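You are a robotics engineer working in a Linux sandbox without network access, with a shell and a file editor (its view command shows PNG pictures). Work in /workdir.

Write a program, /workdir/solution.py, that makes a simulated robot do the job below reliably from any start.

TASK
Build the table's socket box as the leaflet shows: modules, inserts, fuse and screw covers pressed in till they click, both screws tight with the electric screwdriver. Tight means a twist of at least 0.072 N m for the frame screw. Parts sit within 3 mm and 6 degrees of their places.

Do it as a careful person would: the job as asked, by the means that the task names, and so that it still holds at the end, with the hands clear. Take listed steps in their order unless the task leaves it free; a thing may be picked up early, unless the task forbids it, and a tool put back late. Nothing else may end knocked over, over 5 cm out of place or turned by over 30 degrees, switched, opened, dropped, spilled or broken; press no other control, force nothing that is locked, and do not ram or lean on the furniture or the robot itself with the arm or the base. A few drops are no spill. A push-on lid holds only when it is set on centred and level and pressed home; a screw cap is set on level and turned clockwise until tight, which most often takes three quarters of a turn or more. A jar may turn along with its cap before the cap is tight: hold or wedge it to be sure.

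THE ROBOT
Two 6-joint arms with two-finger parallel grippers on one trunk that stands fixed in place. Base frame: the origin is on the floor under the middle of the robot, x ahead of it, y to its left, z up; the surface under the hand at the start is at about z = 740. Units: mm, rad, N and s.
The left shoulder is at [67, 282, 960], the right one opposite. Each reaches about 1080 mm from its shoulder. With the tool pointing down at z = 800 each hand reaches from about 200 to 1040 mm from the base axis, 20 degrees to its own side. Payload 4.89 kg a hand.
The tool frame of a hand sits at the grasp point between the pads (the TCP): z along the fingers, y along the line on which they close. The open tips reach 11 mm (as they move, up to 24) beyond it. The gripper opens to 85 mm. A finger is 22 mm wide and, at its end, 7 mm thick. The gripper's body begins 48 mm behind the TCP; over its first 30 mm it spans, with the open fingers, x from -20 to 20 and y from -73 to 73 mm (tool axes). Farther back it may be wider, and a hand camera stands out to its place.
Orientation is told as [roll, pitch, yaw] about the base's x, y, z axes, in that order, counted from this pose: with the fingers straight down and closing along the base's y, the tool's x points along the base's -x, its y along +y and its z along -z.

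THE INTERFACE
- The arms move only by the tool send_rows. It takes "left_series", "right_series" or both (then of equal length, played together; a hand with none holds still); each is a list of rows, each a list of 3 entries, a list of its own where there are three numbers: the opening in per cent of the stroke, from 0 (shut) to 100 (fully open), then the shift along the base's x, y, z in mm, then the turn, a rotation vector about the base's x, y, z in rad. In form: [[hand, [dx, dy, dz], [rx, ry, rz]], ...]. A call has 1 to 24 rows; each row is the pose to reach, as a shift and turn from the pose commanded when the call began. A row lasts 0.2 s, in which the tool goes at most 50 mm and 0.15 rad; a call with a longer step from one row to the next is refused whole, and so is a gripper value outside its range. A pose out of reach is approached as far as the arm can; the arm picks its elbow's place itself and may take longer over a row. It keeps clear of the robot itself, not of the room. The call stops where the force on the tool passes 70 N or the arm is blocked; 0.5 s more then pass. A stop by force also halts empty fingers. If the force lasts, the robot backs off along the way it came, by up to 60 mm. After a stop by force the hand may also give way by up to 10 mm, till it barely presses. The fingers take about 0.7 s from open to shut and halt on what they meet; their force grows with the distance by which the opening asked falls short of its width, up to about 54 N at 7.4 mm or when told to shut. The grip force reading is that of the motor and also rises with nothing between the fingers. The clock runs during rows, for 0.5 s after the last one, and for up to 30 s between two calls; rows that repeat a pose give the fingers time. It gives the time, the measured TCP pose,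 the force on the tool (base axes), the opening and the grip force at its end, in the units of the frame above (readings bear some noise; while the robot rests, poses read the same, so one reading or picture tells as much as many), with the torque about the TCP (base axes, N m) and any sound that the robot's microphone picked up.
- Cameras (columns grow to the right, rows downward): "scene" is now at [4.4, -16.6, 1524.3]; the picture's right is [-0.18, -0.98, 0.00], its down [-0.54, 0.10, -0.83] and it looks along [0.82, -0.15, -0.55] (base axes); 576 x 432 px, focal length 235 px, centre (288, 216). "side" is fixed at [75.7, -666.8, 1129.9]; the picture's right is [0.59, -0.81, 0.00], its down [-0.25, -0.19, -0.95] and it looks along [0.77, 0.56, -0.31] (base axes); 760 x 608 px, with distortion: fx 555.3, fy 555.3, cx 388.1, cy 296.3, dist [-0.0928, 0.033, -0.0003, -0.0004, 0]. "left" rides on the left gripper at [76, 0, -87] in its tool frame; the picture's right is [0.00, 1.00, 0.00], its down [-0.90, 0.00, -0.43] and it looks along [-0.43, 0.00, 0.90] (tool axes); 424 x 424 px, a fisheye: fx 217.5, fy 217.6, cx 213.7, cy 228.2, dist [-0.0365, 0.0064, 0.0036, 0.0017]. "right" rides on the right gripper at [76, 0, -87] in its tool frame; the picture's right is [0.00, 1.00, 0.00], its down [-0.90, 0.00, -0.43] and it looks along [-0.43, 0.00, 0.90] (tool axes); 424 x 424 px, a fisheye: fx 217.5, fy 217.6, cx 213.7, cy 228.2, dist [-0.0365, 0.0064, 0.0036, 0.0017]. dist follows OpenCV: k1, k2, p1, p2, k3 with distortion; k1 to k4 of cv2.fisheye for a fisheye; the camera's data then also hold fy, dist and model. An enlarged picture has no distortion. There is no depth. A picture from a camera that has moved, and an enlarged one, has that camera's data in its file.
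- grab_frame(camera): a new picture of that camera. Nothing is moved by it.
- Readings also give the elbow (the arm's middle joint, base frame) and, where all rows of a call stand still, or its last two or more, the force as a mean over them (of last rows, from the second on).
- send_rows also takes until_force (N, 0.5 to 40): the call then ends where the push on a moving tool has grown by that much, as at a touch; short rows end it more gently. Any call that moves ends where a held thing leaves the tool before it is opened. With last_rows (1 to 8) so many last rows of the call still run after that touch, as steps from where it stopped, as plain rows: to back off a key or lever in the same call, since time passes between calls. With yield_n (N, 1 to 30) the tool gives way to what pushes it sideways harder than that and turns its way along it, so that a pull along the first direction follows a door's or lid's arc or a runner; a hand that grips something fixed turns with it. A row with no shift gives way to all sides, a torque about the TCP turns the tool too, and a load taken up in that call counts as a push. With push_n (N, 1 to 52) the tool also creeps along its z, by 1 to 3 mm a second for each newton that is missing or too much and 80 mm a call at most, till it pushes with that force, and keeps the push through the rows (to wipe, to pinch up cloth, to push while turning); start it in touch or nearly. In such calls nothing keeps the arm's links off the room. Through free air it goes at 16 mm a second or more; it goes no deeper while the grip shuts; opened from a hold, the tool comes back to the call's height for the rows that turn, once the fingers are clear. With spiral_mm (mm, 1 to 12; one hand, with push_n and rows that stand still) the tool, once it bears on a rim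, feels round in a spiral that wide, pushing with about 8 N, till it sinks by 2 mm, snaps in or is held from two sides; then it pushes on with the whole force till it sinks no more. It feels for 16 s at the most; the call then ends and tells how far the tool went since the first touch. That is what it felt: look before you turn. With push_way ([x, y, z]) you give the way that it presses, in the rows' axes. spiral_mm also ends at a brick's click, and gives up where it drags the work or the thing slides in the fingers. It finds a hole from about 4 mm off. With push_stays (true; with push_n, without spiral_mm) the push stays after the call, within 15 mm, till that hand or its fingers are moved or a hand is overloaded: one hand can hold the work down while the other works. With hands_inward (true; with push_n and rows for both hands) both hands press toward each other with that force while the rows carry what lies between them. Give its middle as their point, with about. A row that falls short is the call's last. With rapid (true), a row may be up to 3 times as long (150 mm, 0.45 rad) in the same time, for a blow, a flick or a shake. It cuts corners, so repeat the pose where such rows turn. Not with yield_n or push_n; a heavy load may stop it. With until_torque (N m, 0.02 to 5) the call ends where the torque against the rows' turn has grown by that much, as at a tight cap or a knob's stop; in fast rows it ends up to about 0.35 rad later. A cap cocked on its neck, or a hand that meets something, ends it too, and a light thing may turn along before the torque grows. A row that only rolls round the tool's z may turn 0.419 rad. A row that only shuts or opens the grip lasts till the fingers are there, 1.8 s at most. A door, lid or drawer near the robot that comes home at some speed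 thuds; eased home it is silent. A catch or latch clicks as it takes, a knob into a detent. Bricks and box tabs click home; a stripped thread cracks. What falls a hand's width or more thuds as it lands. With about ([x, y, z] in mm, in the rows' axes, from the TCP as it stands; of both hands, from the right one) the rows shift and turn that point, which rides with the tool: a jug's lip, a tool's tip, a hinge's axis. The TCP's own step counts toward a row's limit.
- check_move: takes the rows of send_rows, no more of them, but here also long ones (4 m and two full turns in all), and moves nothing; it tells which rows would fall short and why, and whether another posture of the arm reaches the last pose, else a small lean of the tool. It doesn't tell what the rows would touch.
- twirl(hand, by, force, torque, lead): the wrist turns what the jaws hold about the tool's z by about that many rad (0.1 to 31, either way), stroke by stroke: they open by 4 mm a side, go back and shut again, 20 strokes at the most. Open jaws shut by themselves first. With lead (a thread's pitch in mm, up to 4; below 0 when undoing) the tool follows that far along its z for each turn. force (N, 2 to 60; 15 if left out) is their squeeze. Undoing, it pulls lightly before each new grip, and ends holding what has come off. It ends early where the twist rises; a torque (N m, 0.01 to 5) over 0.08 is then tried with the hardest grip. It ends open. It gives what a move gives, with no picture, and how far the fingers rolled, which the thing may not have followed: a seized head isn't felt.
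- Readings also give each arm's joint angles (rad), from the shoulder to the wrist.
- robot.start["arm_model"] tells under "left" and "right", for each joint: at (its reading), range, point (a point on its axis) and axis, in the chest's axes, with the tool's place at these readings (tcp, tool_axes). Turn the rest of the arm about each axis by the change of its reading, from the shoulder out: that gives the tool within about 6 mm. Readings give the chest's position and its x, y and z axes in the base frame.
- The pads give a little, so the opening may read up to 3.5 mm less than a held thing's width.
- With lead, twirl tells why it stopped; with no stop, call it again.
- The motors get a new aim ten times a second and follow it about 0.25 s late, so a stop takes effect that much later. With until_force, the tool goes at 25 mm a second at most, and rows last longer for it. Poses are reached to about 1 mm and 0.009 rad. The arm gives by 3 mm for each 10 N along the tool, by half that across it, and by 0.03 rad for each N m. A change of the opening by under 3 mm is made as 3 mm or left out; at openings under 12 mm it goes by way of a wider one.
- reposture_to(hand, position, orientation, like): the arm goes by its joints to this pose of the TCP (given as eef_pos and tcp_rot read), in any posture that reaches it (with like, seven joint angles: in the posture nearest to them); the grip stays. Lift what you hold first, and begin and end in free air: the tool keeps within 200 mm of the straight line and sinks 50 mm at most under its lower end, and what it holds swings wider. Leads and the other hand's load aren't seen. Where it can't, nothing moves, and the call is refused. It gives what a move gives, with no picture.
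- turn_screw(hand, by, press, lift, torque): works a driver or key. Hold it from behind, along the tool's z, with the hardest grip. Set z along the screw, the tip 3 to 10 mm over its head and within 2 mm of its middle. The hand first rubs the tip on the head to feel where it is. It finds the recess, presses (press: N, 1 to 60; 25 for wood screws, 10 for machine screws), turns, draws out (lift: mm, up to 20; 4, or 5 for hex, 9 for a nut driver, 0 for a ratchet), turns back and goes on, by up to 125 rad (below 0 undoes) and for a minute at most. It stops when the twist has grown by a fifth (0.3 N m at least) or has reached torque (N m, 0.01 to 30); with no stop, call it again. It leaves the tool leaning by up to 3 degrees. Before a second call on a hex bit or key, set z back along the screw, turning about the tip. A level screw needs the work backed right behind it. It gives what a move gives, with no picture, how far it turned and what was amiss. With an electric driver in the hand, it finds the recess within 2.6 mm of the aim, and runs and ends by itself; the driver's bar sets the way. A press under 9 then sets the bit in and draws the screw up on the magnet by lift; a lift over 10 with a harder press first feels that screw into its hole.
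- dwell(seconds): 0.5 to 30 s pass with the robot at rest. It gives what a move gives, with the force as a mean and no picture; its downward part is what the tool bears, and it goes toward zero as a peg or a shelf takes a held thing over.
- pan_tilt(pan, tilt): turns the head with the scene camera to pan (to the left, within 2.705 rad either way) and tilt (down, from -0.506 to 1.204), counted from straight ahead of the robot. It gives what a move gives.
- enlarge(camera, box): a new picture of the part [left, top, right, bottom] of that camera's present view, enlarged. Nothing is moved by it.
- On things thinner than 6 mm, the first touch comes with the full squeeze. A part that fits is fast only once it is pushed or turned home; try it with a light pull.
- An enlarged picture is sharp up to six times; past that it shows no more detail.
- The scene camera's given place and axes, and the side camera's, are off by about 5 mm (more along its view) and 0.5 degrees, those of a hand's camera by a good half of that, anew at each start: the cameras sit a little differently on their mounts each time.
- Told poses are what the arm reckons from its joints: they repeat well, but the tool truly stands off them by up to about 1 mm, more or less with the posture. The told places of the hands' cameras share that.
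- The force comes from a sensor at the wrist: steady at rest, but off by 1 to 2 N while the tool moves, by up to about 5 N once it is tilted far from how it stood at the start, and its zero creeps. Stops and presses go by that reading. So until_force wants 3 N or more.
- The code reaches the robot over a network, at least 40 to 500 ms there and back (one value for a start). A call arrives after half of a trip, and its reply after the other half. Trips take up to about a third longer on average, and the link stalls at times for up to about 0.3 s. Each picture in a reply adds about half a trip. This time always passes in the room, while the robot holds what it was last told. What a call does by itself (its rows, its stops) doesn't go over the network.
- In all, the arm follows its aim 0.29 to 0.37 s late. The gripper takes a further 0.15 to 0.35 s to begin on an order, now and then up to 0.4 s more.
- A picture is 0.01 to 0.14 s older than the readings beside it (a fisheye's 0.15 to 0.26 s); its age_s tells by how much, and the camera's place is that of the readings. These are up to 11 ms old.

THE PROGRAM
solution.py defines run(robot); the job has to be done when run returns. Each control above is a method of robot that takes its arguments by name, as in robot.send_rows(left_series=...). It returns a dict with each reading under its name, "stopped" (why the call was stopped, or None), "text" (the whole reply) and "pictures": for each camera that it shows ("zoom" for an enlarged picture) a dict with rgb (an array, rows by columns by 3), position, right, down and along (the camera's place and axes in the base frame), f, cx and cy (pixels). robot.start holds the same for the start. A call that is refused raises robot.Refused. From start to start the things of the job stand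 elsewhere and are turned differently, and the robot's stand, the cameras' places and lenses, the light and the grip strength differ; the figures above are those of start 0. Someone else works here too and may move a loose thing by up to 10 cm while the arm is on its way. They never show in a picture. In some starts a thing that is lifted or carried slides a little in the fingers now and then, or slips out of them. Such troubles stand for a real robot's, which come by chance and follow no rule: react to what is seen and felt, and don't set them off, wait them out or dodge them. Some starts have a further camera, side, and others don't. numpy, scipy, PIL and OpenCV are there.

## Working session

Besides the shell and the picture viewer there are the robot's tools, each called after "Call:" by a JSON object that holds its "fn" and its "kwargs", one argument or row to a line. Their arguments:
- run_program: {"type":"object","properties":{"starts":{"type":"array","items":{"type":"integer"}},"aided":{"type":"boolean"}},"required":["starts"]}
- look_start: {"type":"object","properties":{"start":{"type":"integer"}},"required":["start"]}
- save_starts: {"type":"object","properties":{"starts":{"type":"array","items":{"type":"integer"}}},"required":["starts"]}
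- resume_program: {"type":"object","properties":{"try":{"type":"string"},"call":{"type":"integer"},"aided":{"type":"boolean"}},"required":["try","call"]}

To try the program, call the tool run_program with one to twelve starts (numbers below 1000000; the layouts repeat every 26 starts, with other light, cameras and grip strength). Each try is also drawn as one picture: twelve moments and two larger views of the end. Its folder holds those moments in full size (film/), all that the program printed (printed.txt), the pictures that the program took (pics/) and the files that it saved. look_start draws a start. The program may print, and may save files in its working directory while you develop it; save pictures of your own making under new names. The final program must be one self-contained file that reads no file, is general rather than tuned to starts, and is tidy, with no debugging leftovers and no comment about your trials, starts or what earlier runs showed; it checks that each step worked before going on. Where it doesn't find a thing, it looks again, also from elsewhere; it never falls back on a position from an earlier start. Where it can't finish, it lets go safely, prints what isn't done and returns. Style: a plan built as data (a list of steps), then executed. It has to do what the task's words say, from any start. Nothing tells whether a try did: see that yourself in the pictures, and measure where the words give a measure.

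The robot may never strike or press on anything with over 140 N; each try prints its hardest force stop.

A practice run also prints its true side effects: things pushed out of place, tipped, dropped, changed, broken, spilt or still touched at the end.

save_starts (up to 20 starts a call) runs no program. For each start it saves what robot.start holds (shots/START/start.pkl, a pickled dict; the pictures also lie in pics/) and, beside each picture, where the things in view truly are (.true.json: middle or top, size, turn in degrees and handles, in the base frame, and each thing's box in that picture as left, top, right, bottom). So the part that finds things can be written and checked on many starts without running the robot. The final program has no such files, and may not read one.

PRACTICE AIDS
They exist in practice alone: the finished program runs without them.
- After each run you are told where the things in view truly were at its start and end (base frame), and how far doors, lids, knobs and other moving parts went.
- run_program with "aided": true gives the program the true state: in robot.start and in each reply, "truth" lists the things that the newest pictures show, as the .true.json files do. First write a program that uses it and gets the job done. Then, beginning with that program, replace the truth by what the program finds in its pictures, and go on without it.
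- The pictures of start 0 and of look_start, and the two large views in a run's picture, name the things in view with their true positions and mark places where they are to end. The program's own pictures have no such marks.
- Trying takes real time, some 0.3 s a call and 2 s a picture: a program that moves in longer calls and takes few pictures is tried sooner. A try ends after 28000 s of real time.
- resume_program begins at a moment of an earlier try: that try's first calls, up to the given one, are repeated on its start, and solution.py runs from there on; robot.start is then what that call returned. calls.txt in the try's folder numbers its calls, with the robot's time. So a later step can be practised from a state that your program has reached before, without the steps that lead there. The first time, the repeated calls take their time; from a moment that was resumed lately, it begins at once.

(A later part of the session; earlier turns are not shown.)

```bash
cd /workdir && ls src dev && wc -l src/* && cat src/55_bench.py
```

```text
dev:
adj.py
base0.py
bench0.pkl
bench1.pkl
bench10.pkl
bench14.pkl
bench15.pkl
bench16.pkl
bench17.pkl
bench3.pkl
bench6.pkl
bench9.pkl
c1.py
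c2.py
colours.pkl
d.py
e1.py
e10.py
e11.py
e12.py
e13.py
e14.py
e15.py
e2.py
e3.py
e4.py
e5.py
e6.py
e7.py
e8.py
e9.py
ed.py
final.py
fing.pkl
found0.pkl
found1.pkl
found10.pkl
found14.pkl
found15.pkl
found16.pkl
found17.pkl
found3.pkl
found6.pkl
found9.pkl
geo.py
head.txt
lay.py
lib.py
mk.sh
mont.py
off.py
r1.py
r2.py
res.sh
sim.py
survey0.pkl
survey1.pkl
survey10.pkl
survey14.pkl
survey15.pkl
survey16.pkl
survey17.pkl
survey3.pkl
survey6.pkl
survey9.pkl
t1.py
t10.py
t11.py
t12.py
t13.py
t14.py
t15.py
t16.py
t17.py
t18.py
t19.py
t2.py
t20.py
t21.py
t22.py
t23.py
t24.py
t25.py
t26.py
t27.py
t28.py
t29.py
t3.py
t30.py
t31.py
t32.py
t33.py
t34.py
t35.py
t36.py
t37.py
t38.py
t39.py
t4.py
t40.py
t41.py
t42.py
t43.py
t44.py
t45.py
t5.py
t50.py
t51.py
t52.py
t6.py
t60.py
t61.py
t7.py
t8.py
t9.py
x1.py

src:
05_dev.py
10_geometry.py
20_robot.py
30_shapes.py
35_parts.py
40_vision.py
50_motion.py
55_bench.py
60_grasp.py
70_skills.py
80_plan.py
    71 src/05_dev.py
    92 src/10_geometry.py
   238 src/20_robot.py
   212 src/30_shapes.py
   289 src/35_parts.py
   448 src/40_vision.py
    81 src/50_motion.py
   249 src/55_bench.py
   232 src/60_grasp.py
   488 src/70_skills.py
    81 src/80_plan.py
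  2481 total


# ----------------------------------------------------------------------------
# The bench: what is known about the things, and how to go and look at them
# ----------------------------------------------------------------------------

THINGS = ["leaflet", "stand", "driver", "housing", "frame", "block", "switch", "mains 1", "mains 2",
          "charger", "grey carrier", "beige carrier", "inlet", "grommet", "fuse", "blue insert",
          "yellow insert", "purple insert", "green insert", "cover 1", "cover 2", "screw 1", "screw 2"]
DRIVER_SEAT = pose([0, 0, 82.5 - BIT])
LOOKING_DISTANCE = 165.0


class Thing:
    """One thing on the table. Once it sits in another, or in a hand, it goes where that one goes."""

    def __init__(self, name):
        self.name, self.kind = name, KINDS[name.rstrip(" 12")]
        self.base, self.seat = None, None
        self.keyed = False      # whether it must keep its heading, although it looks the same either way
        self.clicked = False
        self.upset = False      # whether it is in doubt which way up it lies
        self.last = None        # its pose when it got lost
        self.tried = []         # the tool poses in which it has been taken, or missed

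    @property
    def place(self):
        return self.seat if self.base is None else self.base.place @ self.seat

    @property
    def root(self):
        return self if self.base is None else self.base.root

    def alike(self):
        return self.kind.alike()[:1 if self.keyed else None]

    def put(self, place, base=None):
        self.base, self.seat = base, place if base is None else inverse(base.place) @ place

    def lose(self):
        self.last, self.upset, self.keyed = self.place, True, False
        self.put(None)

    def is_on(self, other):
        return self is other or isinstance(self.base, Thing) and self.base.is_on(other)


class Bench:
    def __init__(self, robot):
        self.arms = {side: Arm(robot, side) for side in SIDES}
        self.head = Head(robot)
        self.things = {name: Thing(name) for name in THINGS}
        self.top = None

    def __getitem__(self, name):
        return self.things[name]

    def movable(self):
        """The known parts that lie on the table."""
        return [thing for thing in self.things.values() if thing.kind.holds and thing.base is None and thing.seat is not None]

    def boxes(self, *without):
        """The bulk of all known things but these, and what sits on them."""
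        known = [thing for thing in self.things.values()
                 if thing.seat is not None and not any(map(thing.is_on, without))]
        return sum((thing.kind.shape.boxes.moved(thing.place) for thing in known), Boxes())

    def whole(self, thing):
        """The thing's shape together with all that sits on it."""
        shape = Shape(thing.kind.shape.spacing).add(thing.kind.shape, pose())
        shape.tells = thing.kind.shape.tells
        for other in self.things.values():
            if other.base is thing:
                shape.add(self.whole(other), other.seat)
        return shape

    def travel(self, arm, goal):
        """Takes the hand to the goal through free air; the other arm keeps out of the way."""
        for other in self.arms.values():
            if other is not arm:
                self.park(other)
        self._go(arm, goal)

    def spread(self, arm, opening):
        """Opens or shuts the empty hand, where there is room for that."""
        balls = np.vstack([hand_balls(round(arm.opening)), hand_balls(opening)])
        if abs(arm.opening - opening) > 1:
            if clearance(arm.side, arm.aim[None], balls, self.boxes())[0] < 3:
                self.park(arm)
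            arm.grip(opening)

    def park(self, arm):
        self._go(arm, pose([460, -450 * SIDES[arm.side], 1050], DOWN))

    def bare_way(self, thing, goal):
        """Two points by which a small thing is carried to the goal over bare table, so that a slip does least harm."""
        if thing.kind.shape.size > 100:
            return ()
        ground = np.dstack([*np.meshgrid(np.arange(480, 1240, 8), np.arange(-760, 760, 8), indexing="ij"), np.full((95, 190), TABLE + 5)])
        reach = thing.kind.shape.size / 3 + 25
        housing = self["housing"].kind.shape.boxes.moved(self["housing"].place)
        risk = 1 + sum(weight * (1 - room / reach).clip(0, 1) for weight, room in (
            (6, self.boxes(thing).distance(ground)), (12, housing.distance(ground)), (12, self.top.inland(ground))))
        points = np.vstack([thing.place[:2, 3], goal[:2], ground[18:58:4, 20:172:4, :2].reshape(-1, 2)])
        legs = points[:, None] + np.linspace(0.02, 0.98, 25)[:, None, None, None] * (points - points[:, None])
        costs = (look_up(risk[None], 0, (legs - ground[0, 0, :2])[..., ::-1] / 8).mean(0)
                 * np.linalg.norm(points - points[:, None], axis=-1))
        total = costs[0, :, None] + costs + costs[:, 1]
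        return points[[k for k in np.unravel_index(total.argmin(), total.shape) if k > 1]]

    def _go(self, arm, goal):
        distance, angle = gap(goal, arm.aim)
        if distance < 1 and angle < 0.01:
            return
        balls, boxes = hand_balls(round(arm.opening)), self.boxes(arm.held)
        if arm.held:
            load = apply(arm.held.seat, self.whole(arm.held).boxes.points())
            balls = np.vstack([balls, np.pad(load, ((0, 0), (0, 1)))])
        vias = self.bare_way(arm.held, point_of(goal, arm.held.seat[:3, 3])) if arm.held and distance > 60 else ()
        rows = route(arm.side, arm.aim, goal, balls, boxes, 0 if arm.held else 90, vias)
        if rows is None:
            raise Trouble(f"the {arm.side} arm finds no free way")
        near = sum(distance < 45 and angle < 0.01 for distance, angle in (gap(row, goal) for row in rows[1:]))
        near *= balls_floor(goal, balls) < TABLE + 70       # low down, it may meet a thing that has been moved
        if not (arm.send(rows[:len(rows) - near]) and arm.send(rows[len(rows) - near:], until_force=9)):
            raise Trouble(f"the {arm.side} arm did not get through ({arm.stopped})")
        if gap(arm.tool, goal)[0] > 2.5:
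            arm.reach(goal)

    def _overview(self, offset):
        """Pictures of the whole table from above; the cameras are set up on the way."""
        pictures = []
        for side, arm in self.arms.items():
            stations = [(770, 0.0, 715, y) for y in (520, 312, 104)] + [(900, 0.25, 955, y) for y in (104, 312, 520)]
            taken, ready = [], arm.table is not None
            self.spread(arm, STROKE)
            for x, lean, target, y in stations:
                y = offset - y * SIDES[side]
                self.travel(arm, pose([x - abs(offset) / 2, y, 1035], turn(-lean * Y) @ DOWN))
                ready = ready or calibrate(arm)
                taken.append(arm.photo(np.array([target, y, TABLE + 10]), 165))
            arm.table = np.median([picture.rgb[120:300:4, 120:300:4] for picture in taken], (0, 1, 2)) + 3
            for picture in taken:
                picture.table, picture.place = arm.table, arm.camera(picture.tool)
            pictures += taken
        return pictures

    def survey(self, offset=0.0):
        """Finds every loose thing: first where it was, else anywhere on the table."""
        pictures = self._overview(offset)
        self.top = TopView(pictures, Boxes())
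        loose = [thing for thing in self.things.values() if thing.base is None]
        for thing in loose:
            if thing.seat is not None:
                place, score = locate_in(pictures, self.boxes(thing), self.whole(thing), thing.place,
                                         min(thing.kind.swing(thing.place), 0.1))
                thing.put(place)
                if score < thing.kind.seen:
                    thing.lose()
        for thing in loose:
            if thing.name == "driver" and thing.seat is None:
                stand = self["stand"]
                stand.put(stand.place @ stand.kind.alike()[int(stand.place[1, 0] > 0)])
                thing.put(stand.place @ DRIVER_SEAT, stand)
            elif thing.seat is None:
                place, _ = TopView(pictures, self.boxes()).find(thing.kind, self.whole(thing), thing.kind.rests * thing.upset)
                note(f"found {thing.name} {_:.2f} {place is not None and place[:3, 3].round()}") if _ < 0.6 or thing.upset else None
                thing.put(place)
        for picture in pictures:
            picture.cache.clear()

    def viewpoint(self, thing, points, directions):
        """An arm, its pose and one of the points to see the thing at, as nearly as can be from its direction."""
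        boxes, others, best = self.boxes(), self.boxes(thing), (np.inf, None)
        for (side, arm), angle in itertools.product(self.arms.items(), (0.4, 0.15)):
            sight = np.array([-math.sin(angle), 0, math.cos(angle)])
            for point, direction in zip(points, directions):
                eyes = point - LOOKING_DISTANCE * leanings() @ sight
                tools = pose(eyes - leanings() @ arm.mount[:3, 3], leanings())
                costs = (np.arccos((unit(eyes - point) @ direction).clip(-1, 1)) + 0.1 * (arm.aim[0, 3] < 500)
                         + 0.03 * np.abs(Posture(side, tools).roll - Posture(side, arm.aim).roll)
                         + 0.1 * np.arccos(-tools[:, 2, 2].clip(-1, 1)) + 0.3 * ~Posture(side, shifted(tools, 50 * Z)).ok)
                order = [k for k in np.argsort(costs) if costs[k] < best[0]]
                free = clearance(side, tools[order], hand_balls(STROKE), boxes) > 12
                corners, close = point + 5 * np.array([X, -X, Y, -Y]) + 2 * Z, others.near(point, LOOKING_DISTANCE)
                for k in itertools.compress(order, free):
                    cost = costs[k] + close.hide(corners, eyes[k]).mean()
                    best = min(best, (cost, (arm, tools[k], point)), key=lambda pair: pair[0])
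        if best[1] is None:
            raise Trouble(f"there is no place to see the {thing.name} from")
        return best[1]

    def look_at(self, thing, points, directions, margin):
        """Views of the thing from close by, from the handiest of these directions."""
        arm, tool, point = self.viewpoint(thing, points, directions)
        self.travel(arm, tool)
        shape = thing.kind.shape
        points = [point_of(thing.place, shape.middle)] if shape.size < 100 else [point, *apply(thing.place, [-150 * X, 150 * X])]
        self.looking = arm  # dev
        return [View(arm.photo(point, min(shape.size / 2 + margin, 90)), self.boxes(thing)) for point in points]

    def inspect(self, thing):
        """Takes a close look at a loose thing: just where it lies, and which way round. In doubt, it looks from all sides.

        False if it is there, but lies in none of its usual ways, as when it leans on something.
        """
        if thing.seat is None:
            raise Trouble(f"the {thing.name} is not in sight")
        kind, shape = thing.kind, self.whole(thing)
        thing.put(kind.rested(thing.place))
        middle, before = point_of(thing.place, shape.middle), thing.place if thing.last is None else thing.last
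        tells = [(point_of(thing.place, point), unit(thing.place[:3, :3] @ normal + Z))
                 for point, normal, _ in kind.shape.tells[:2] if thing.place[2, :3] @ normal > -0.5]
        views = self.look_at(thing, *zip(*(tells or [(middle, Z)])), 10)
        place, score, lead = recognise(kind, shape, [thing.place], views, 6, before)
        note(f"  #{shot(f'inspect {thing.name} {score:.2f}', views[0], shape, thing.place, place)} inspect {thing.name} {score:.2f} lead {lead:.1f} {(place - thing.place)[:3, 3].round(1)} {true_of(self.looking, thing, place)}", 2)
        if thing.upset or lead < 1.2 or score < kind.seen + 0.2 * (len(kind.rests) > 1):
            way = thing.place[:3, np.abs(thing.place[2, :3]).argmin()]
            for side in (way, np.cross(way, Z), -way, np.cross(Z, way)):
                with suppress(Trouble):
                    views += self.look_at(thing, [middle], [unit(side + Z)], 24)
            guesses = kind.laid(thing.place, kind.rests)
            place, score, lead = recognise(kind, shape, guesses, views, 24, before, 1.5 * (not thing.upset))
            note(f"  #{[shot(f'round {thing.name} {score:.2f}', view, shape, thing.place, place) for view in views[1:]][0]} round {thing.name} {score:.2f} lead {lead:.1f} {(place - thing.place)[:3, 3].round(1)} {true_of(self.looking, thing, place)}")
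            if score < kind.seen + 0.05:
                if thing.upset and thing.last is not None and score > 0.3:
                    return False
                thing.lose()
                raise Trouble(f"the {thing.name} is not where it was")
        thing.put(kind.rested(place))
        thing.upset, thing.last = lead < 1.2, None
        return True

    def confirm(self, thing, pictures, reach=5.0):
        """Corrects the place of a thing that isn't held by these pictures, if it shows in them."""
        if thing.base is None:
            thing.put(thing.kind.rested(thing.place))
        shape, views = self.whole(thing), [View(picture, self.boxes(thing)) for picture in pictures]
        if sum(len(view.outline(shape, thing.place)[0]) for view in views) < 25:
            return
        place, score = locate(shape, thing.place, views, reach, min(thing.kind.swing(thing.place), 0.1))
        for reach, swing, margin in ((1.5, 0.03, 0), (20, 0.3, 0.1)):
            if score < thing.kind.seen + 0.2:
                other = locate(shape, thing.place, views, reach, min(thing.kind.swing(thing.place), swing))
                place, score = other if other[1] > score + margin else (place, score)
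        note(f"  #{shot(f'confirm {thing.name} {score:.2f}', views[0], shape, thing.place, place)} confirm {thing.name} {score:.2f} {(place - thing.place)[:3, 3].round(1)}", 1 + (score > thing.kind.seen + 0.1))
        if score < thing.kind.seen:
            raise Trouble(f"the {thing.name} is not where it was")
        thing.put(place, thing.base)
```

```bash
cd /workdir && cat src/70_skills.py
```

```text
# ----------------------------------------------------------------------------
# Handling: taking things, setting them down and lining them up
# ----------------------------------------------------------------------------

HOVER = 6.0     # how high a part waits over its place while the camera lines it up


def highest(boxes):
    return boxes.corners()[..., 2].max()


def grips(opening, width):
    """Whether the fingers have shut on something of this width."""
    return abs(opening + 0.3 - width) < 1.2 + 0.02 * width


def photos_of(arm, thing, point, radius):
    """Pictures of a thing at the hand: of what lies round this point of it, or if it is large, of all that shows."""
    if thing.kind.shape.size < 100:
        return [arm.photo(point_of(thing.place, point), radius)]
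    return [arm.photo(point_of(arm.tool, (x, 0, 25)), 70) for x in (0, 85)]


def take(bench, thing, move):
    """Takes the thing in the planned grasp and lifts it clear."""
    arm, grasp, shape = bench.arms[move.side], move.grasp, thing.kind.shape
    thing.put(move.source, thing.base)
    tool = thing.place @ grasp.tools
    thing.tried.append(tool)
    hover = highest(bench.whole(thing).boxes.moved(thing.place)) + HOVER - balls_floor(tool, grasp_balls(grasp.widths))
    bench.spread(arm, grasp.widths + SPARE)
    bench.travel(arm, shifted(tool, hover * Z))
    bench.confirm(thing, photos_of(arm, thing, shape.middle, shape.size / 2 + 8))
    tool = thing.place @ grasp.tools
    arm.reach(shifted(tool, hover * Z))
    floor = balls_floor(tool, hand_balls(grasp.widths + SPARE)) - TABLE
    met = arm.touch(hover + (floor + 6) * (floor < 5), force=4)
    note(f"  take: touched {met and round(met + floor - tool[2, 3], 1)} floor {floor:.1f} force {arm.force.round(0)}", 2)
    if floor < 5 and met and abs(met + floor - tool[2, 3]) < 2:     # so near the table, its touch tells the height best
        thing.put(shifted(thing.place, (met + floor - tool[2, 3]) * Z))
        arm.reach(thing.place @ grasp.tools)
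    elif met or floor < 5:
        raise Trouble(f"the fingers did not get down to the {thing.name}")
    width = arm.grip(0)
    note(f"  take: width {width:.1f} force {arm.force.round(0)} seat {(inverse(arm.tool) @ thing.place - inverse(grasp.tools))[:3, 3].round(1)}", 2)
    if not (grips(width, grasp.widths) or move.rough and width > 2):
        thing.upset = True
        arm.grip(grasp.widths + SPARE)
        raise Trouble(f"the fingers missed the {thing.name}")
    lift = 10 + (thing.kind.sink if thing.base else 0)
    thing.base, thing.seat, arm.held = arm, inverse(grasp.tools), thing
    arm.rise(lift, 5)


def see_held(bench, arm, pictures):
    """Finds how the held thing sits between the fingers, in which it may have slid."""
    thing = arm.held
    shape, views, before = bench.whole(thing), [View(picture, bench.boxes(thing)) for picture in pictures], thing.place
    place, support = locate_held(shape, before, views)
    note(f"  #{shot(f'held {thing.name} {support:.2f}', views[-1], shape, before, place)} held {support:.2f} {((place - before)[:3, 3] @ arm.tool[:3, :3]).round(1)} {np.degrees(turn_vector(place[:3, :3] @ before[:3, :3].T) @ arm.tool[:3, 1]):.1f} {true_of(arm, thing, place)}", 1 + (support > thing.kind.seen + 0.1 and gap(place, before)[0] < 1.5))
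    if support < thing.kind.seen - 0.15:
        raise Trouble(f"the {thing.name} does not show between the fingers")
    thing.put(place, arm)


def let_go(bench, arm, base=None):
    thing, balls = arm.held, grasp_balls(round(arm.opening))
    thing.put(thing.place, base)
    arm.held = None
    arm.grip(arm.opening + SPARE)
    arm.rise(highest(bench.whole(thing).boxes.moved(thing.place)) + 2 * HOVER - balls_floor(arm.tool, balls))


def set_down(bench, arm, target):
    """Stands the held thing on the table."""
    thing, over, shape = arm.held, shifted(target, 10 * Z), arm.held.kind.shape
    bench.travel(arm, over @ inverse(thing.seat))
    with suppress(Trouble):
        see_held(bench, arm, photos_of(arm, thing, shape.middle, shape.size / 2 + 10))
    arm.reach(over @ inverse(thing.seat), 5)
    touched = arm.feel(20, 1.2)
    note(f"  set down {touched} {thing.place[2, 3] - target[2, 3]:.1f}", 2)
    if not touched:
        raise Trouble(f"the {thing.name} did not come down on the table")
    let_go(bench, arm)
    thing.put(thing.kind.rested(thing.place))


def shove(bench, thing):
    """Pushes a thing that lies too near others out into the open, with the shut fingers; False if none gets behind it."""
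    boxes, balls, body = bench.boxes(thing), hand_balls(0), thing.kind.shape.boxes.moved(thing.place).points(8)
    middle, slack, best = body.mean(0), 3 + 3 * thing.upset, (np.inf, None)
    for way in heading(np.radians(np.arange(0, 360, 15))):
        path = np.arange(0, 200, 10)[:, None] * way
        passing = boxes.distance(body + path[:, None]).min(1)
        path = path[np.minimum.accumulate(passing) > min(passing[0], 3) - 1.5]
        room = (np.minimum(boxes.distance(middle + path + 20 * Z), bench.top.inland(middle + path))
                - 20 * remoteness(thing, shifted(thing.place, path)))
        steps = np.argmax(room - 0.15 * path @ way - 999 * (path @ way < 15))
        axes = leanings()[np.abs(np.sin(2 * np.arccos((leanings()[:, :, 1] @ way).clip(-1, 1)))) < 0.1]
        hands = balls[:, :3] @ axes.swapaxes(1, 2)
        floors = (hands[..., 2] - balls[:, 3]).min(1)
        low = hands[..., 2] - balls[:, 3] - floors[:, None] < body[:, 2].max() - TABLE
        back = np.where(low, hands @ way + balls[:, 3], -99).max(1) + ((middle - body) @ way).max() + slack
        aside = np.cross(way, Z)
        tools = pose(middle * (1, 1, 0) + (TABLE + 1.5 - floors)[:, None] * Z - back[:, None] * way
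                     - (tip_length(0) * axes[:, :, 2] @ aside)[:, None] * aside, axes)
        for side in SIDES if steps > 1 else ():
            costs = pose_costs(side, shifted(tools, path[:steps + 1, None]), balls, boxes).max(0)
            costs += (0.15 * path[steps] @ way - room[steps]) / 20
            best = min(best, (costs.min(), (side, tools[costs.argmin()], path[steps])), key=lambda pair: pair[0])
    if best[1] is None:
        return False
    side, tool, shift = best[1]
    note(f"shove {thing.name} {side} {shift.round(0)} cost {best[0]:.2f}")
    arm, hover = bench.arms[side], body[:, 2].max() - TABLE + HOVER
    bench.spread(arm, 0)
    bench.travel(arm, shifted(tool, hover * Z))
    if arm.touch(hover + 8, force=4) is None or arm.tool[2, 3] > tool[2, 3] + 1:
        raise Trouble(f"the fingers did not get down beside the {thing.name}")
    arm.rise(1)
    arm.line(shifted(arm.aim, shift + slack * unit(shift)), 5, until_force=10)
    thing.put(shifted(thing.place, (arm.tool - tool)[:3, 3] * (1, 1, 0) - slack * unit(shift)))
    thing.upset, thing.last = True, None
    arm.reach(shifted(arm.aim, -3 * unit(shift)))
    arm.rise(hover + HOVER)
    return True


def fetch(bench, thing, seat, base=None):
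    """Gets the thing into a hand that can bring it to this seat on the base, or on the table.

    Gives that arm, and the seat as it is best turned for it.
    """
    if isinstance(thing.base, Arm):
        return thing.base, seat
    for attempt in range(6):
        known, goal = thing.base is not None or bench.inspect(thing), seat if base is None else base.place @ seat
        halt = thing.upset and attempt == 0 and thing.place[2, 2] < 0.9      # out in the open, it can be seen better
        move = known and (plan_move(bench, thing, goal, 0, halt) or plan_move(bench, thing, goal, FALL) or plan_tow(bench, thing))
        if not move:
            if not shove(bench, thing):
                make_room(bench, thing)
            continue
        note(f"{thing.name}: {describe(move)}")
        arm = bench.arms[move.side]
        take(bench, thing, move)
        if move.arrives:
            return arm, seat @ inverse(goal) @ move.target
        set_down(bench, arm, move.target)
        thing.upset |= move.rough
    raise Trouble(f"the {thing.name} can't be brought to its place")


def relocate(bench, thing, limit=900, kept=Boxes()):
    """Sets the thing down in a roomy place within this stretch, clear of what is kept; False if that can't be done.

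    Small things make way for a large one.
    """
    shape, ways = thing.kind.shape, laid_along(thing, thing.kind.rests[:1], np.arange(-2, 3) * 0.1)
    small = [other for other in bench.movable() if other.kind.shape.size < 100 < shape.size]
    places, room = free_places(bench.top, thing.kind, ways, bench.boxes(thing, *small) + kept)
    crowding = [shape.boxes.distance(point_of(inverse(places), other.place[:3, 3])) < other.kind.shape.size / 2 + 15
                for other in small]
    spare = limit - stretch_for(thing, places)
    unfit = (room < 10) | (spare < 15) | (thing.name == "housing") & (np.abs(places[..., 1, 3]) > 150)    # both arms work on it
    costs = (np.maximum(70 - spare, 0) + 2 * np.maximum(35 - room, 0) + np.where(unfit, np.inf, 0)
             + 40 * sum(crowding) + 0.3 * np.linalg.norm((places - thing.place)[..., :3, 3], axis=-1))
    best = np.unravel_index(costs.argmin(), costs.shape)
    note(f"relocate {thing.name} {stretch_for(thing, thing.place):.0f} > {stretch_for(thing, places[best]):.0f} at {places[best][:2, 3]} cost {costs.min():.0f} {[other.name for other, where in zip(small, crowding) if where[best]]}")
    possible = np.isfinite(costs[best]) and all(relocate(bench, other, kept=shape.boxes.moved(places[best]))
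                                                for other, where in zip(small, crowding) if where[best])
    if not (possible and plan_move(bench, thing, places[best])):
        return False
    set_down(bench, *fetch(bench, thing, places[best]))
    return True


def make_room(bench, thing):
    """Takes away the nearest thing that keeps the hands from this one."""
    body = thing.kind.shape.boxes.moved(thing.place)
    distances = {other: other.kind.shape.boxes.moved(other.place).distance(body.points()).min()
                 for other in bench.movable() if other is not thing}
    near = [other for other in sorted(distances, key=distances.get) if distances[other] < 50]
    if not any(relocate(bench, other, kept=body.grown(40)) for other in near):
        raise Trouble(f"no hand gets at the {thing.name}")


def bring_near(bench, thing, limit):
    """Stands the thing upright where no arm has to stretch farther than the limit for it, unless it stands so."""
    if not bench.inspect(thing) or stretch_for(thing, thing.place) > limit or thing.place[2, 2] < 0.9:
        relocate(bench, thing, limit)
        if not bench.inspect(thing) or thing.place[2, 2] < 0.9:
            raise Trouble(f"the {thing.name} does not stand upright")


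def choose_place(bench, housing):
    bring_near(bench, housing, 965)


def line_up(bench, arm, base, seat):
    """Holds the thing at this seat on the base, by what the hand's camera shows of both."""
    thing, root, shape = arm.held, base.root, arm.held.kind.shape
    bench.travel(arm, base.place @ seat @ inverse(thing.seat))
    for _ in range(4):
        pictures = photos_of(arm, thing, -thing.kind.height(UPRIGHT) * Z, shape.size / 2 + 22)
        see_held(bench, arm, pictures)
        if np.mean(View(pictures[0], bench.boxes(thing)).tells(shape, thing.place) or 1) < thing.kind.told:
            thing.upset = True
            raise Trouble(f"the {thing.name} is held the wrong way round")
        bench.confirm(root, pictures, 4.0)
        if base is not root:
            sights = [(View(pictures[0], bench.boxes(base)), bench.whole(base))]
            place, _ = fit(sights, base.place, firmness(Z, 0.3, 0.5 / base.kind.shape.size, 0.05, 0.001), (5, 3, 2))
            note(f"  base {_:.2f} {(place - base.place)[:3, 3].round(1)}", 2)
            base.put(place, base.base)
        distance, angle = gap(base.place @ seat, thing.place)
        note(f"  line up {(base.place @ seat - thing.place)[:3, 3].round(2)} {angle:.3f}", 2)
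        arm.reach(base.place @ seat @ inverse(thing.seat))
        if distance < 1.5 and angle < 0.02:
            return


def aim_bit(bench, arm, base, seat):
    """Holds the driver at this seat on the base. Its body hides the bit from the hand's camera,
    so a touch beside the place tells the bit's height, and the head's camera the rest."""
    driver, root, ground, target = arm.held, base.root, base.base or base, base.place @ seat
    aside = math.copysign(13, (inverse(ground.place) @ target)[0, 3]) * ground.place[:3, 0]
    bench.travel(arm, shifted(target, aside + HOVER * Z) @ inverse(driver.seat))
    if arm.touch(35) is None:
        raise Trouble(f"the bit does not meet the {ground.name}")
    error = highest(ground.kind.shape.boxes) - (inverse(ground.place) @ driver.place)[2, 3]
    note(f"  bit height {error:.1f}")
    driver.put(shifted(driver.place, error * Z), arm)
    arm.reach(shifted(target, aside) @ inverse(driver.seat))
    arm.reach(target @ inverse(driver.seat))
    picture = bench.head.photo(target[:3, 3] + 20 * Z, arm)
    view = View(picture, bench.boxes(root))
    place, score = locate(bench.whole(root), root.place, [view], 24, 0.02, lift=0.1)
    note(f"  #{shot(f'head {root.name} {score:.2f}', view, bench.whole(root), root.place, place)} head {root.name} {score:.2f} {(place - root.place)[:3, 3].round(1)}", 1 + (score > 0.6))
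    picture.place = shifted(picture.place, (target - place @ inverse(root.place) @ target)[:3, 3])
    place, support = locate(driver.kind.shape, driver.place, [View(picture)], 10, 0, lift=0.1)
    note(f"  #{shot(f'head driver {support:.2f}', View(picture), driver.kind.shape, driver.place, place)} head driver {support:.2f} {(place - driver.place)[:3, 3].round(1)} {(1000 * turn_vector(place[:3, :3] @ driver.place[:3, :3].T)).round(0)}", 1)
    if min(score, support) > 0.5:       # else the arm is in the view, and the bit has to feel its way
        driver.put(shifted(driver.place, (place - driver.place)[:3, 3]), arm)
        arm.reach(target @ inverse(driver.seat))


# ----------------------------------------------------------------------------
# Assembling: putting parts in, pressing them home and driving the screws
# ----------------------------------------------------------------------------

def put_in(bench, thing, base, seat):
    """Puts the thing into its place on the base, as far as it goes lightly."""
    kind = thing.kind
    if thing.base is base:
        return
    arm, seat = fetch(bench, thing, shifted(seat, (kind.sink - kind.guided) * Z), base)
    seat = shifted(seat, (kind.guided - kind.sink) * Z)
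    (aim_bit if thing.name == "driver" else line_up)(bench, arm, base, shifted(seat, (kind.sink + HOVER) * Z))

    def sunk():
        return kind.sink - (inverse(base.place @ seat) @ thing.place)[2, 3]

    depths = np.arange(1, kind.sink - sunk() + 2, 0.5)
    room = clearance(arm.side, shifted(arm.tool, -depths[:, None] * Z), grasp_balls(round(arm.opening)), bench.boxes(thing))
    deepest = sunk() + depths[np.argmax(np.append(room, 0) < 1) - 1]
    arm.heard = ""
    arm.feel(deepest - sunk())
    note(f"  in: touched {bool(arm.stopped)} sunk {sunk():.1f} of {deepest:.1f} force {arm.force.round(0)} {arm.heard}")
    stalls, enough = 0, max(0.6 * kind.guided - 1.5, kind.guided - 7)
    while sunk() < enough + 1 and stalls < 2 and "snap" not in arm.heard:
        before = arm.tool
        arm.push(8, **({"spiral_mm": 3} if stalls else {}))
        stalls += before[2, 3] - arm.tool[2, 3] < 1
        note(f"  push {stalls}: sunk {sunk():.1f} moved {(arm.tool - before)[:3, 3].round(1)} {(arm.stopped or '')[30:60]} {arm.heard}")
    if sunk() < enough and "snap" not in arm.heard:
        raise Trouble(f"the {thing.name} does not go in")
    thing.clicked = "snap" in arm.heard
    standing = shifted(seat, (kind.sink - sunk()) * Z)
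    base.root.put(shifted(base.root.place, (thing.place - base.place @ standing)[:3, 3] * (1, 1, 0)))
    let_go(bench, arm, base)
    thing.seat = standing if kind.tops else seat


def finger_on(bench, thing, point):
    """An arm and its pose for pressing with the finger tips on this point of the thing."""
    balls, axes = hand_balls(thing.kind.pressing), thing.place[:3, :3] @ leanings()
    tips = balls[:28, :3] @ axes.swapaxes(1, 2)
    low = tips[..., 2] < tips[..., 2].min(1, keepdims=True) + 0.5
    touch = (tips * low[..., None]).sum(1) / low.sum(1)[:, None] - 1.5 * Z
    tools = pose(point_of(thing.place, point) - touch, axes)
    square = np.abs(leanings()[:, :2, 1]).max(1) > 0.99
    costs = {arm: pose_costs(side, shifted(tools, 2.5 * Z), balls, bench.boxes(), 2) + np.where(square, 0, np.inf)
             + 0.1 * (arm.aim[0, 3] < 500) + 0.05 * np.abs(Posture(side, tools).roll - Posture(side, arm.aim).roll)
             for side, arm in bench.arms.items()}
    arm = min(costs, key=lambda arm: costs[arm].min())
    if not np.isfinite(costs[arm].min()):
        raise Trouble(f"no finger gets to the {thing.name}")
    return arm, tools[costs[arm].argmin()]


def press(bench, thing, seat):
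    """Presses the thing home with the finger tips, ever harder, till it clicks or is down."""
    kind, standing = thing.kind, thing.seat[2, 3] - seat[2, 3]
    home = shifted(thing.seat, -standing * Z)
    for point in kind.tops:
        thing.seat = home
        arm, tool = finger_on(bench, thing, point)
        thing.seat = shifted(home, standing * Z)
        over = highest(kind.shape.boxes.moved(thing.place)) + HOVER - point_of(thing.base.place @ home, point)[2]
        bench.spread(arm, kind.pressing)
        bench.travel(arm, shifted(tool, over * Z))
        arm.heard = ""
        touched = arm.feel(over + 6)
        first = arm.tool[2, 3] - tool[2, 3]  # dev
        height = np.inf
        for force in (20, 30, 40, 52) if touched else ():
            arm.push(force)
            height = arm.tool[2, 3] - tool[2, 3]
            thing.clicked |= "snap" in arm.heard
            if height < 1.5 and (thing.clicked or not kind.clicks):
                break
        note(f"  press {arm.side} lean {np.degrees(np.arccos(min(1, -tool[2, 2]))):.0f}: first {first:.1f}, at {touched and force} N {height:.1f} {arm.force.round(0)} {arm.heard}")
        arm.reach(shifted(tool, over * Z))
        if not touched:
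            thing.lose()
            raise Trouble(f"the {thing.name} is not in its place")
        if height > 2.2 or kind.clicks and not thing.clicked:
            raise Trouble(f"the {thing.name} does not go home")
    thing.seat = home


def fit_in(bench, thing, base, seat):
    put_in(bench, thing, base, seat)
    press(bench, thing, seat)


def nip(bench, insert):
    """Takes an insert that lies loose in a pocket by its top edge, with the finger tips on the carrier's face.

    Gives the arm, and how far the insert stood out of the pocket.
    """
    carrier, options = insert.base, []
    spot, rim = insert.seat[:3, 3] * (1, 1, 0), carrier.kind.tops[0]
    for side, hold, sign in itertools.product(SIDES, insert.kind.holds[:2], (1, -1)):
        seat = pose(spot + rim + tip_length(hold.width) * Z, tool_axes(sign * hold.closing, -Z))
        cost = pose_costs(side, shifted(carrier.place @ seat, 3 * Z)[None], grasp_balls(hold.width), bench.boxes(insert))[0]
        options.append((cost + 0.2 * hold.closing[0] + 0.2 * (bench.arms[side].aim[0, 3] < 500), side, hold.width, seat))
    cost, side, width, seat = min(options, key=lambda option: option[0])
    if not np.isfinite(cost):
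        raise Trouble(f"no hand gets at the {insert.name}")
    arm, over = bench.arms[side], insert.seat[2, 3] + insert.kind.tops[0][2] - rim[2] + HOVER
    bench.spread(arm, 0)
    bench.travel(arm, shifted(carrier.place @ seat, over * Z))
    insert.seat = pose(spot + rim + CATCH * Z - insert.kind.tops[0], insert.seat[:3, :3])
    bench.confirm(carrier, photos_of(arm, carrier, rim, 40))
    for _ in range(3):
        levels = []
        for opening in (0, width + 5):
            arm.reach(shifted(carrier.place @ seat, over * Z))
            arm.grip(opening)
            levels.append((arm.touch(over + 5, 1.0) or np.nan) - tip_length(arm.opening))
        height, over = levels[0] - levels[1], CATCH + HOVER
        note(f"  nip {side} w{width} stands {height:.2f} face {levels[1] - point_of(carrier.place, rim)[2]:.1f}")
        if not height > 1.5:
            insert.lose()
            raise Trouble(f"the {insert.name} is not in the {carrier.name}")
        if grips(arm.grip(0), width):
            insert.put(arm.tool @ inverse(seat) @ shifted(insert.seat, (height - CATCH) * Z), arm)
            arm.held = insert
            if arm.line(shifted(arm.aim, (insert.kind.sink + HOVER) * Z), 4) and grips(arm.opening, width):
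                return arm, height
            insert.base, insert.seat, arm.held = carrier, pose(spot + rim + CATCH * Z - insert.kind.tops[0]), None
            arm.grip(width + 5)
    raise Trouble(f"the {insert.name} does not come out of the {carrier.name}")


def find_left_pocket(bench, carrier):
    """Tells the carrier's pockets apart, which look alike: an insert comes to rest higher in its own, on the catch."""
    insert = bench[LEFT_INSERTS[carrier.name]]
    if insert.base is not carrier:
        bring_near(bench, carrier, 905)
    put_in(bench, insert, carrier, pose((-POCKET_X, 0, 12)))
    arm, height = nip(bench, insert)
    carrier.put(carrier.place @ carrier.kind.alike()[int(height < CATCH)])
    carrier.keyed = 0.2 < abs(height - CATCH) < 1.5
    set_down(bench, arm, nearest_stop(bench, arm))
    if not carrier.keyed:
        raise Trouble(f"the pockets of the {carrier.name} can't be told apart")


def fit_carrier(bench, carrier, base, seat):
    if not carrier.keyed:
        find_left_pocket(bench, carrier)
    fit_in(bench, carrier, base, seat)


def driver_over(screw):
    """The driver's poses over the screw's head, at every heading."""
    return pose(point_of(screw.place, (SCREW_TOP + HOVER) * Z)) @ screw.kind.alike()


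def take_driver(bench, driver):
    """Takes the driver from its stand, in a grasp with which the arm gets to both screws."""
    grasps, boxes = grasps_of(driver.kind), bench.boxes(driver)
    stages = [driver.place[None], shifted(driver.place, driver.kind.sink * Z)[None]]
    stages += [driver_over(bench[name]) for name in ("screw 1", "screw 2")]
    costs = {side: 4 * grasps.costs + repeats(driver, driver.place @ grasps.tools)
             + sum(grasp_costs(side, places, grasps, boxes).min(0) for places in stages) for side in SIDES}
    side = min(costs, key=lambda side: costs[side].min())
    if not np.isfinite(costs[side].min()):
        raise Trouble("no arm gets both to the driver and to the screws")
    move = Move(side, grasps[costs[side].argmin()], driver.place, driver.place, True, costs[side].min())
    note(f"driver: {describe(move)}")
    take(bench, driver, move)


def draw_out(arm, free_force, free_torque):
    """Lifts the bit out of a screw. The twist that is left clamps it there, so the hand yields to that while it pulls lightly."""
    lowest = arm.tool[2, 3]
    for k in range(30):
        pull, twist = (free_force - arm.force)[2], (arm.torque - free_torque)[2]
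        note(f"    draw {arm.tool[2, 3] - lowest:.1f} pull {pull:.1f} twist {twist:.2f}", 2)
        if arm.tool[2, 3] > lowest + RECESS and pull < 2.5:
            return
        lift, spin = np.clip(0.45 * (4.5 + k / 10 - pull), -1, 5), np.clip(0.025 * twist, -0.008, 0.008)
        arm.line(twisted(arm.aim, np.concatenate([lift * Z, spin * Z]), arm.aim[:3, 3]))
    raise Trouble("the bit sticks in the screw")


def tighten(bench, screw, base, seat):
    """Presses the driver's bit into the screw. That starts the motor, and its clutch clicks once the screw is tight."""
    driver = bench["driver"]
    if not isinstance(driver.base, Arm):
        take_driver(bench, driver)
    arm, places = driver.base, driver_over(screw)
    tools = places @ inverse(driver.seat)
    costs = (pose_costs(arm.side, tools, grasp_balls(round(arm.opening)), bench.boxes(driver))
             + 0.1 * np.abs(Posture(arm.side, tools).roll - Posture(arm.side, arm.aim).roll))
    hover = inverse(screw.place) @ places[costs.argmin()]
    aim_bit(bench, arm, screw, hover)
    spots = grid([X, Y], 10, 0.5)       # where the recess may be; the head's camera tells least about the way ahead
    odds = prior = np.exp(-((spots / (4, 2.5, 1)) ** 2).sum(1) / 2) + 0.005
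    for _ in range(14):
        nudge = max(spots, key=lambda spot: odds @ (np.linalg.norm(spots - spot, axis=1) < 2.05))
        over = shifted(screw.place @ hover, nudge)
        arm.reach(over @ inverse(driver.seat))
        arm.heard, free = "", (arm.force, arm.torque)
        arm.touch(HOVER + 13, 0.8)
        offset = driver.place[:3, 3] - point_of(screw.place, SCREW_TOP * Z)
        away, depth = np.linalg.norm((spots - offset)[:, :2], axis=1), -offset[2]
        for _ in range(5 if 1 < depth < 7.3 else 0):
            arm.push(12, rows=8)
            if "click" in arm.heard:
                break
        height = driver.place[2, 3] - point_of(base.place @ seat, (SCREW_TOP - RECESS) * Z)[2]
        note(f"  tighten nudge {nudge[:2]} at {offset[:2].round(1)} depth {depth:.1f} height {height:.1f} {arm.heard} {arm.force}")
        odds = odds * np.where(away > 4.3 if depth > 3.5 else (away > 1.8) & (away < 6), 1, 0.04)
        if depth < -1.2:        # the driver has slid down between the fingers
            driver.put(shifted(driver.place, depth * Z), arm)
            odds = prior
        draw_out(arm, *free)
        arm.reach(over @ inverse(driver.seat))
        if "click" in arm.heard and abs(height) < 2.5:
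            screw.seat = shifted(screw.seat, (seat - screw.seat)[2, 3] * Z)
            return
    raise Trouble(f"the {screw.name} does not tighten")


def empty_hand(bench, arm):
    """Lifts the hand out of a trouble, and puts down what it still holds."""
    for rank in range(4):
        thing = arm.held
        if thing and arm.grip(0) < min(hold.width for hold in thing.kind.holds) / 2:
            arm.held = None
            thing.lose()
        with suppress(Trouble):
            arm.rise(30 if arm.tool[2, 3] < TABLE + 150 else 0)
            if arm.held is bench["driver"]:
                put_in(bench, arm.held, bench["stand"], DRIVER_SEAT)
            elif arm.held:
                set_down(bench, arm, nearest_stop(bench, arm, rank))
        if not arm.held:
            return
    raise Trouble(f"the {arm.held.name} can't be put down")
```

```bash
cd /workdir && cat src/80_plan.py && cat dev/r2.py dev/res.sh dev/final.py dev/ed.py dev/head.txt
```

```text
# ----------------------------------------------------------------------------
# The plan
# ----------------------------------------------------------------------------

@dataclass
class Step:
    """One step of the job: a skill, the thing that it works on, and where on which other thing that belongs."""
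    skill: callable
    thing: str
    base: str = None
    seat: np.ndarray = None

    def __str__(self):
        return f"{self.skill.__name__.replace('_', ' ')} the {self.thing}"

    def perform(self, bench):
        self.skill(bench, bench[self.thing], *([bench[self.base], self.seat] if self.base else []))


PLAN = [
    Step(choose_place, "housing"),
    Step(fit_in, "inlet", "housing", pose((-SLOT_X, 0, 7), turn(math.pi * Z))),
    Step(fit_in, "grommet", "housing", pose((SLOT_X, 0, 7))),
    Step(fit_in, "switch", "housing", pose((BAYS[0], 0, 10))),
    Step(fit_in, "mains 1", "housing", pose((BAYS[1], 0, 10))),
    Step(fit_in, "mains 2", "housing", pose((BAYS[2], 0, 10))),
    Step(fit_in, "charger", "housing", pose((BAYS[3], 0, 10))),
    Step(fit_carrier, "grey carrier", "housing", pose((BAYS[4], 0, 10))),
    Step(fit_carrier, "beige carrier", "housing", pose((BAYS[5], 0, 10))),
    Step(fit_in, "fuse", "switch", pose((FUSE_X, 0, 14))),
    Step(fit_in, "blue insert", "grey carrier", pose((-POCKET_X, 0, 12))),
    Step(fit_in, "yellow insert", "grey carrier", pose((POCKET_X, 0, 12))),
    Step(fit_in, "purple insert", "beige carrier", pose((-POCKET_X, 0, 12))),
    Step(fit_in, "green insert", "beige carrier", pose((POCKET_X, 0, 12))),
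    Step(fit_in, "frame", "housing", pose((0, 0, 25.5))),
    Step(put_in, "screw 1", "frame", pose((-SCREW_X, 0, 3.9))),
    Step(put_in, "screw 2", "frame", pose((SCREW_X, 0, 3.9))),
    Step(tighten, "screw 1", "frame", pose((-SCREW_X, 0, -0.3))),
    Step(tighten, "screw 2", "frame", pose((SCREW_X, 0, -0.3))),
    Step(put_in, "driver", "stand", DRIVER_SEAT),
    Step(fit_in, "cover 1", "frame", pose((-SCREW_X, 0, 10.5))),
    Step(fit_in, "cover 2", "frame", pose((SCREW_X, 0, 10.5))),
]
OFFSETS = (0, 0, 60, -60, 30, -30)     # from how far aside the table is looked over, at each attempt


def carry_out(bench, step):
    """Does the step; after a trouble, with emptied hands and a new look at the table, it tries again."""
    for attempt, offset in enumerate(OFFSETS):
        try:
            if attempt or bench.top is None:
                for arm in bench.arms.values():
                    empty_hand(bench, arm)
                bench.survey(offset)
            step.perform(bench)
            return True
        except Trouble as trouble:
            print(f"{step}: {trouble}")
    return False


def withdraw(bench, arm):
    """Takes the hand away, empty. What can't be put in a proper place is lowered till it bears, and let go there."""
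    with suppress(Trouble):
        empty_hand(bench, arm)
    with suppress(Trouble):
        if arm.held:
            arm.feel(arm.tool[2, 3] - TABLE, 3)
            let_go(bench, arm)
        bench.park(arm)


def run(robot):
    bench, steps = Bench(robot), list(PLAN)
    while steps and carry_out(bench, steps[0]):
        steps.pop(0)
    for arm in bench.arms.values():
        withdraw(bench, arm)
    print("Not done: " + "; ".join(map(str, steps)) if steps else "The socket box is built.")
VERBOSE=1
def run(robot):
    b=restore(robot,RUN,CK) if RUN else Bench(Counting(robot))
    if 'FIX' in globals(): exec(FIX)
    for k,st in list(enumerate(PLAN))[FROM:UPTO]:
        if b.top is not None: checkpoint(b,f'{k} {st}')
        if not carry_out(b,st): print('FAILED at',k,st); break
    else: print('ALL DONE')
    for arm in b.arms.values():
        withdraw(b, arm)
    checkpoint(b,'end')
# usage: res.sh file RUN CK [extra python]
cd /workdir; (echo; echo "RUN,CK='$2',$3"; echo "$4") > /tmp/res.py; sh dev/mk.sh $1 /tmp/res.py
import glob,re
text=''.join(open(f).read() for f in sorted(glob.glob('/workdir/src/*.py')) if '05_' not in f)
lines=[l for l in text.split('\n') if not re.match(r'\s*(note|trace)\(',l) and not l.endswith('# dev')]
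open('/workdir/solution.py','w').write(open('/workdir/dev/head.txt').read()+'\n'.join(lines))
print(len(lines),'lines; longest',sorted(map(len,lines))[-12:])
def sub(p,a,b,n=1):
    p='/workdir/src/'+[f for f in __import__('os').listdir('/workdir/src') if f.startswith(p)][0]
    s=open(p).read(); assert a in s,(p,a); assert n==0 or s.count(a)==1,('many',p,a); open(p,'w').write(s.replace(a,b))
def cut(p,a,b,new=''):
    p='/workdir/src/'+[f for f in __import__('os').listdir('/workdir/src') if f.startswith(p)][0]
    s=open(p).read(); i=s.index(a); j=s.index(b,i); open(p,'w').write(s[:i]+new+s[j:])
"""Builds the table's socket box as its leaflet shows.

The hands' cameras look the table over, and a model of each part is laid over the pictures to
find it. Each part is then taken, turned over on the table if need be, lined up over its place
by sight, put in by feel and pressed till it clicks. The screws are driven till the electric
driver's clutch clicks. The steps are listed in PLAN, at the end of the file; a step that goes
wrong is tried again after a new look at the table.
"""
```

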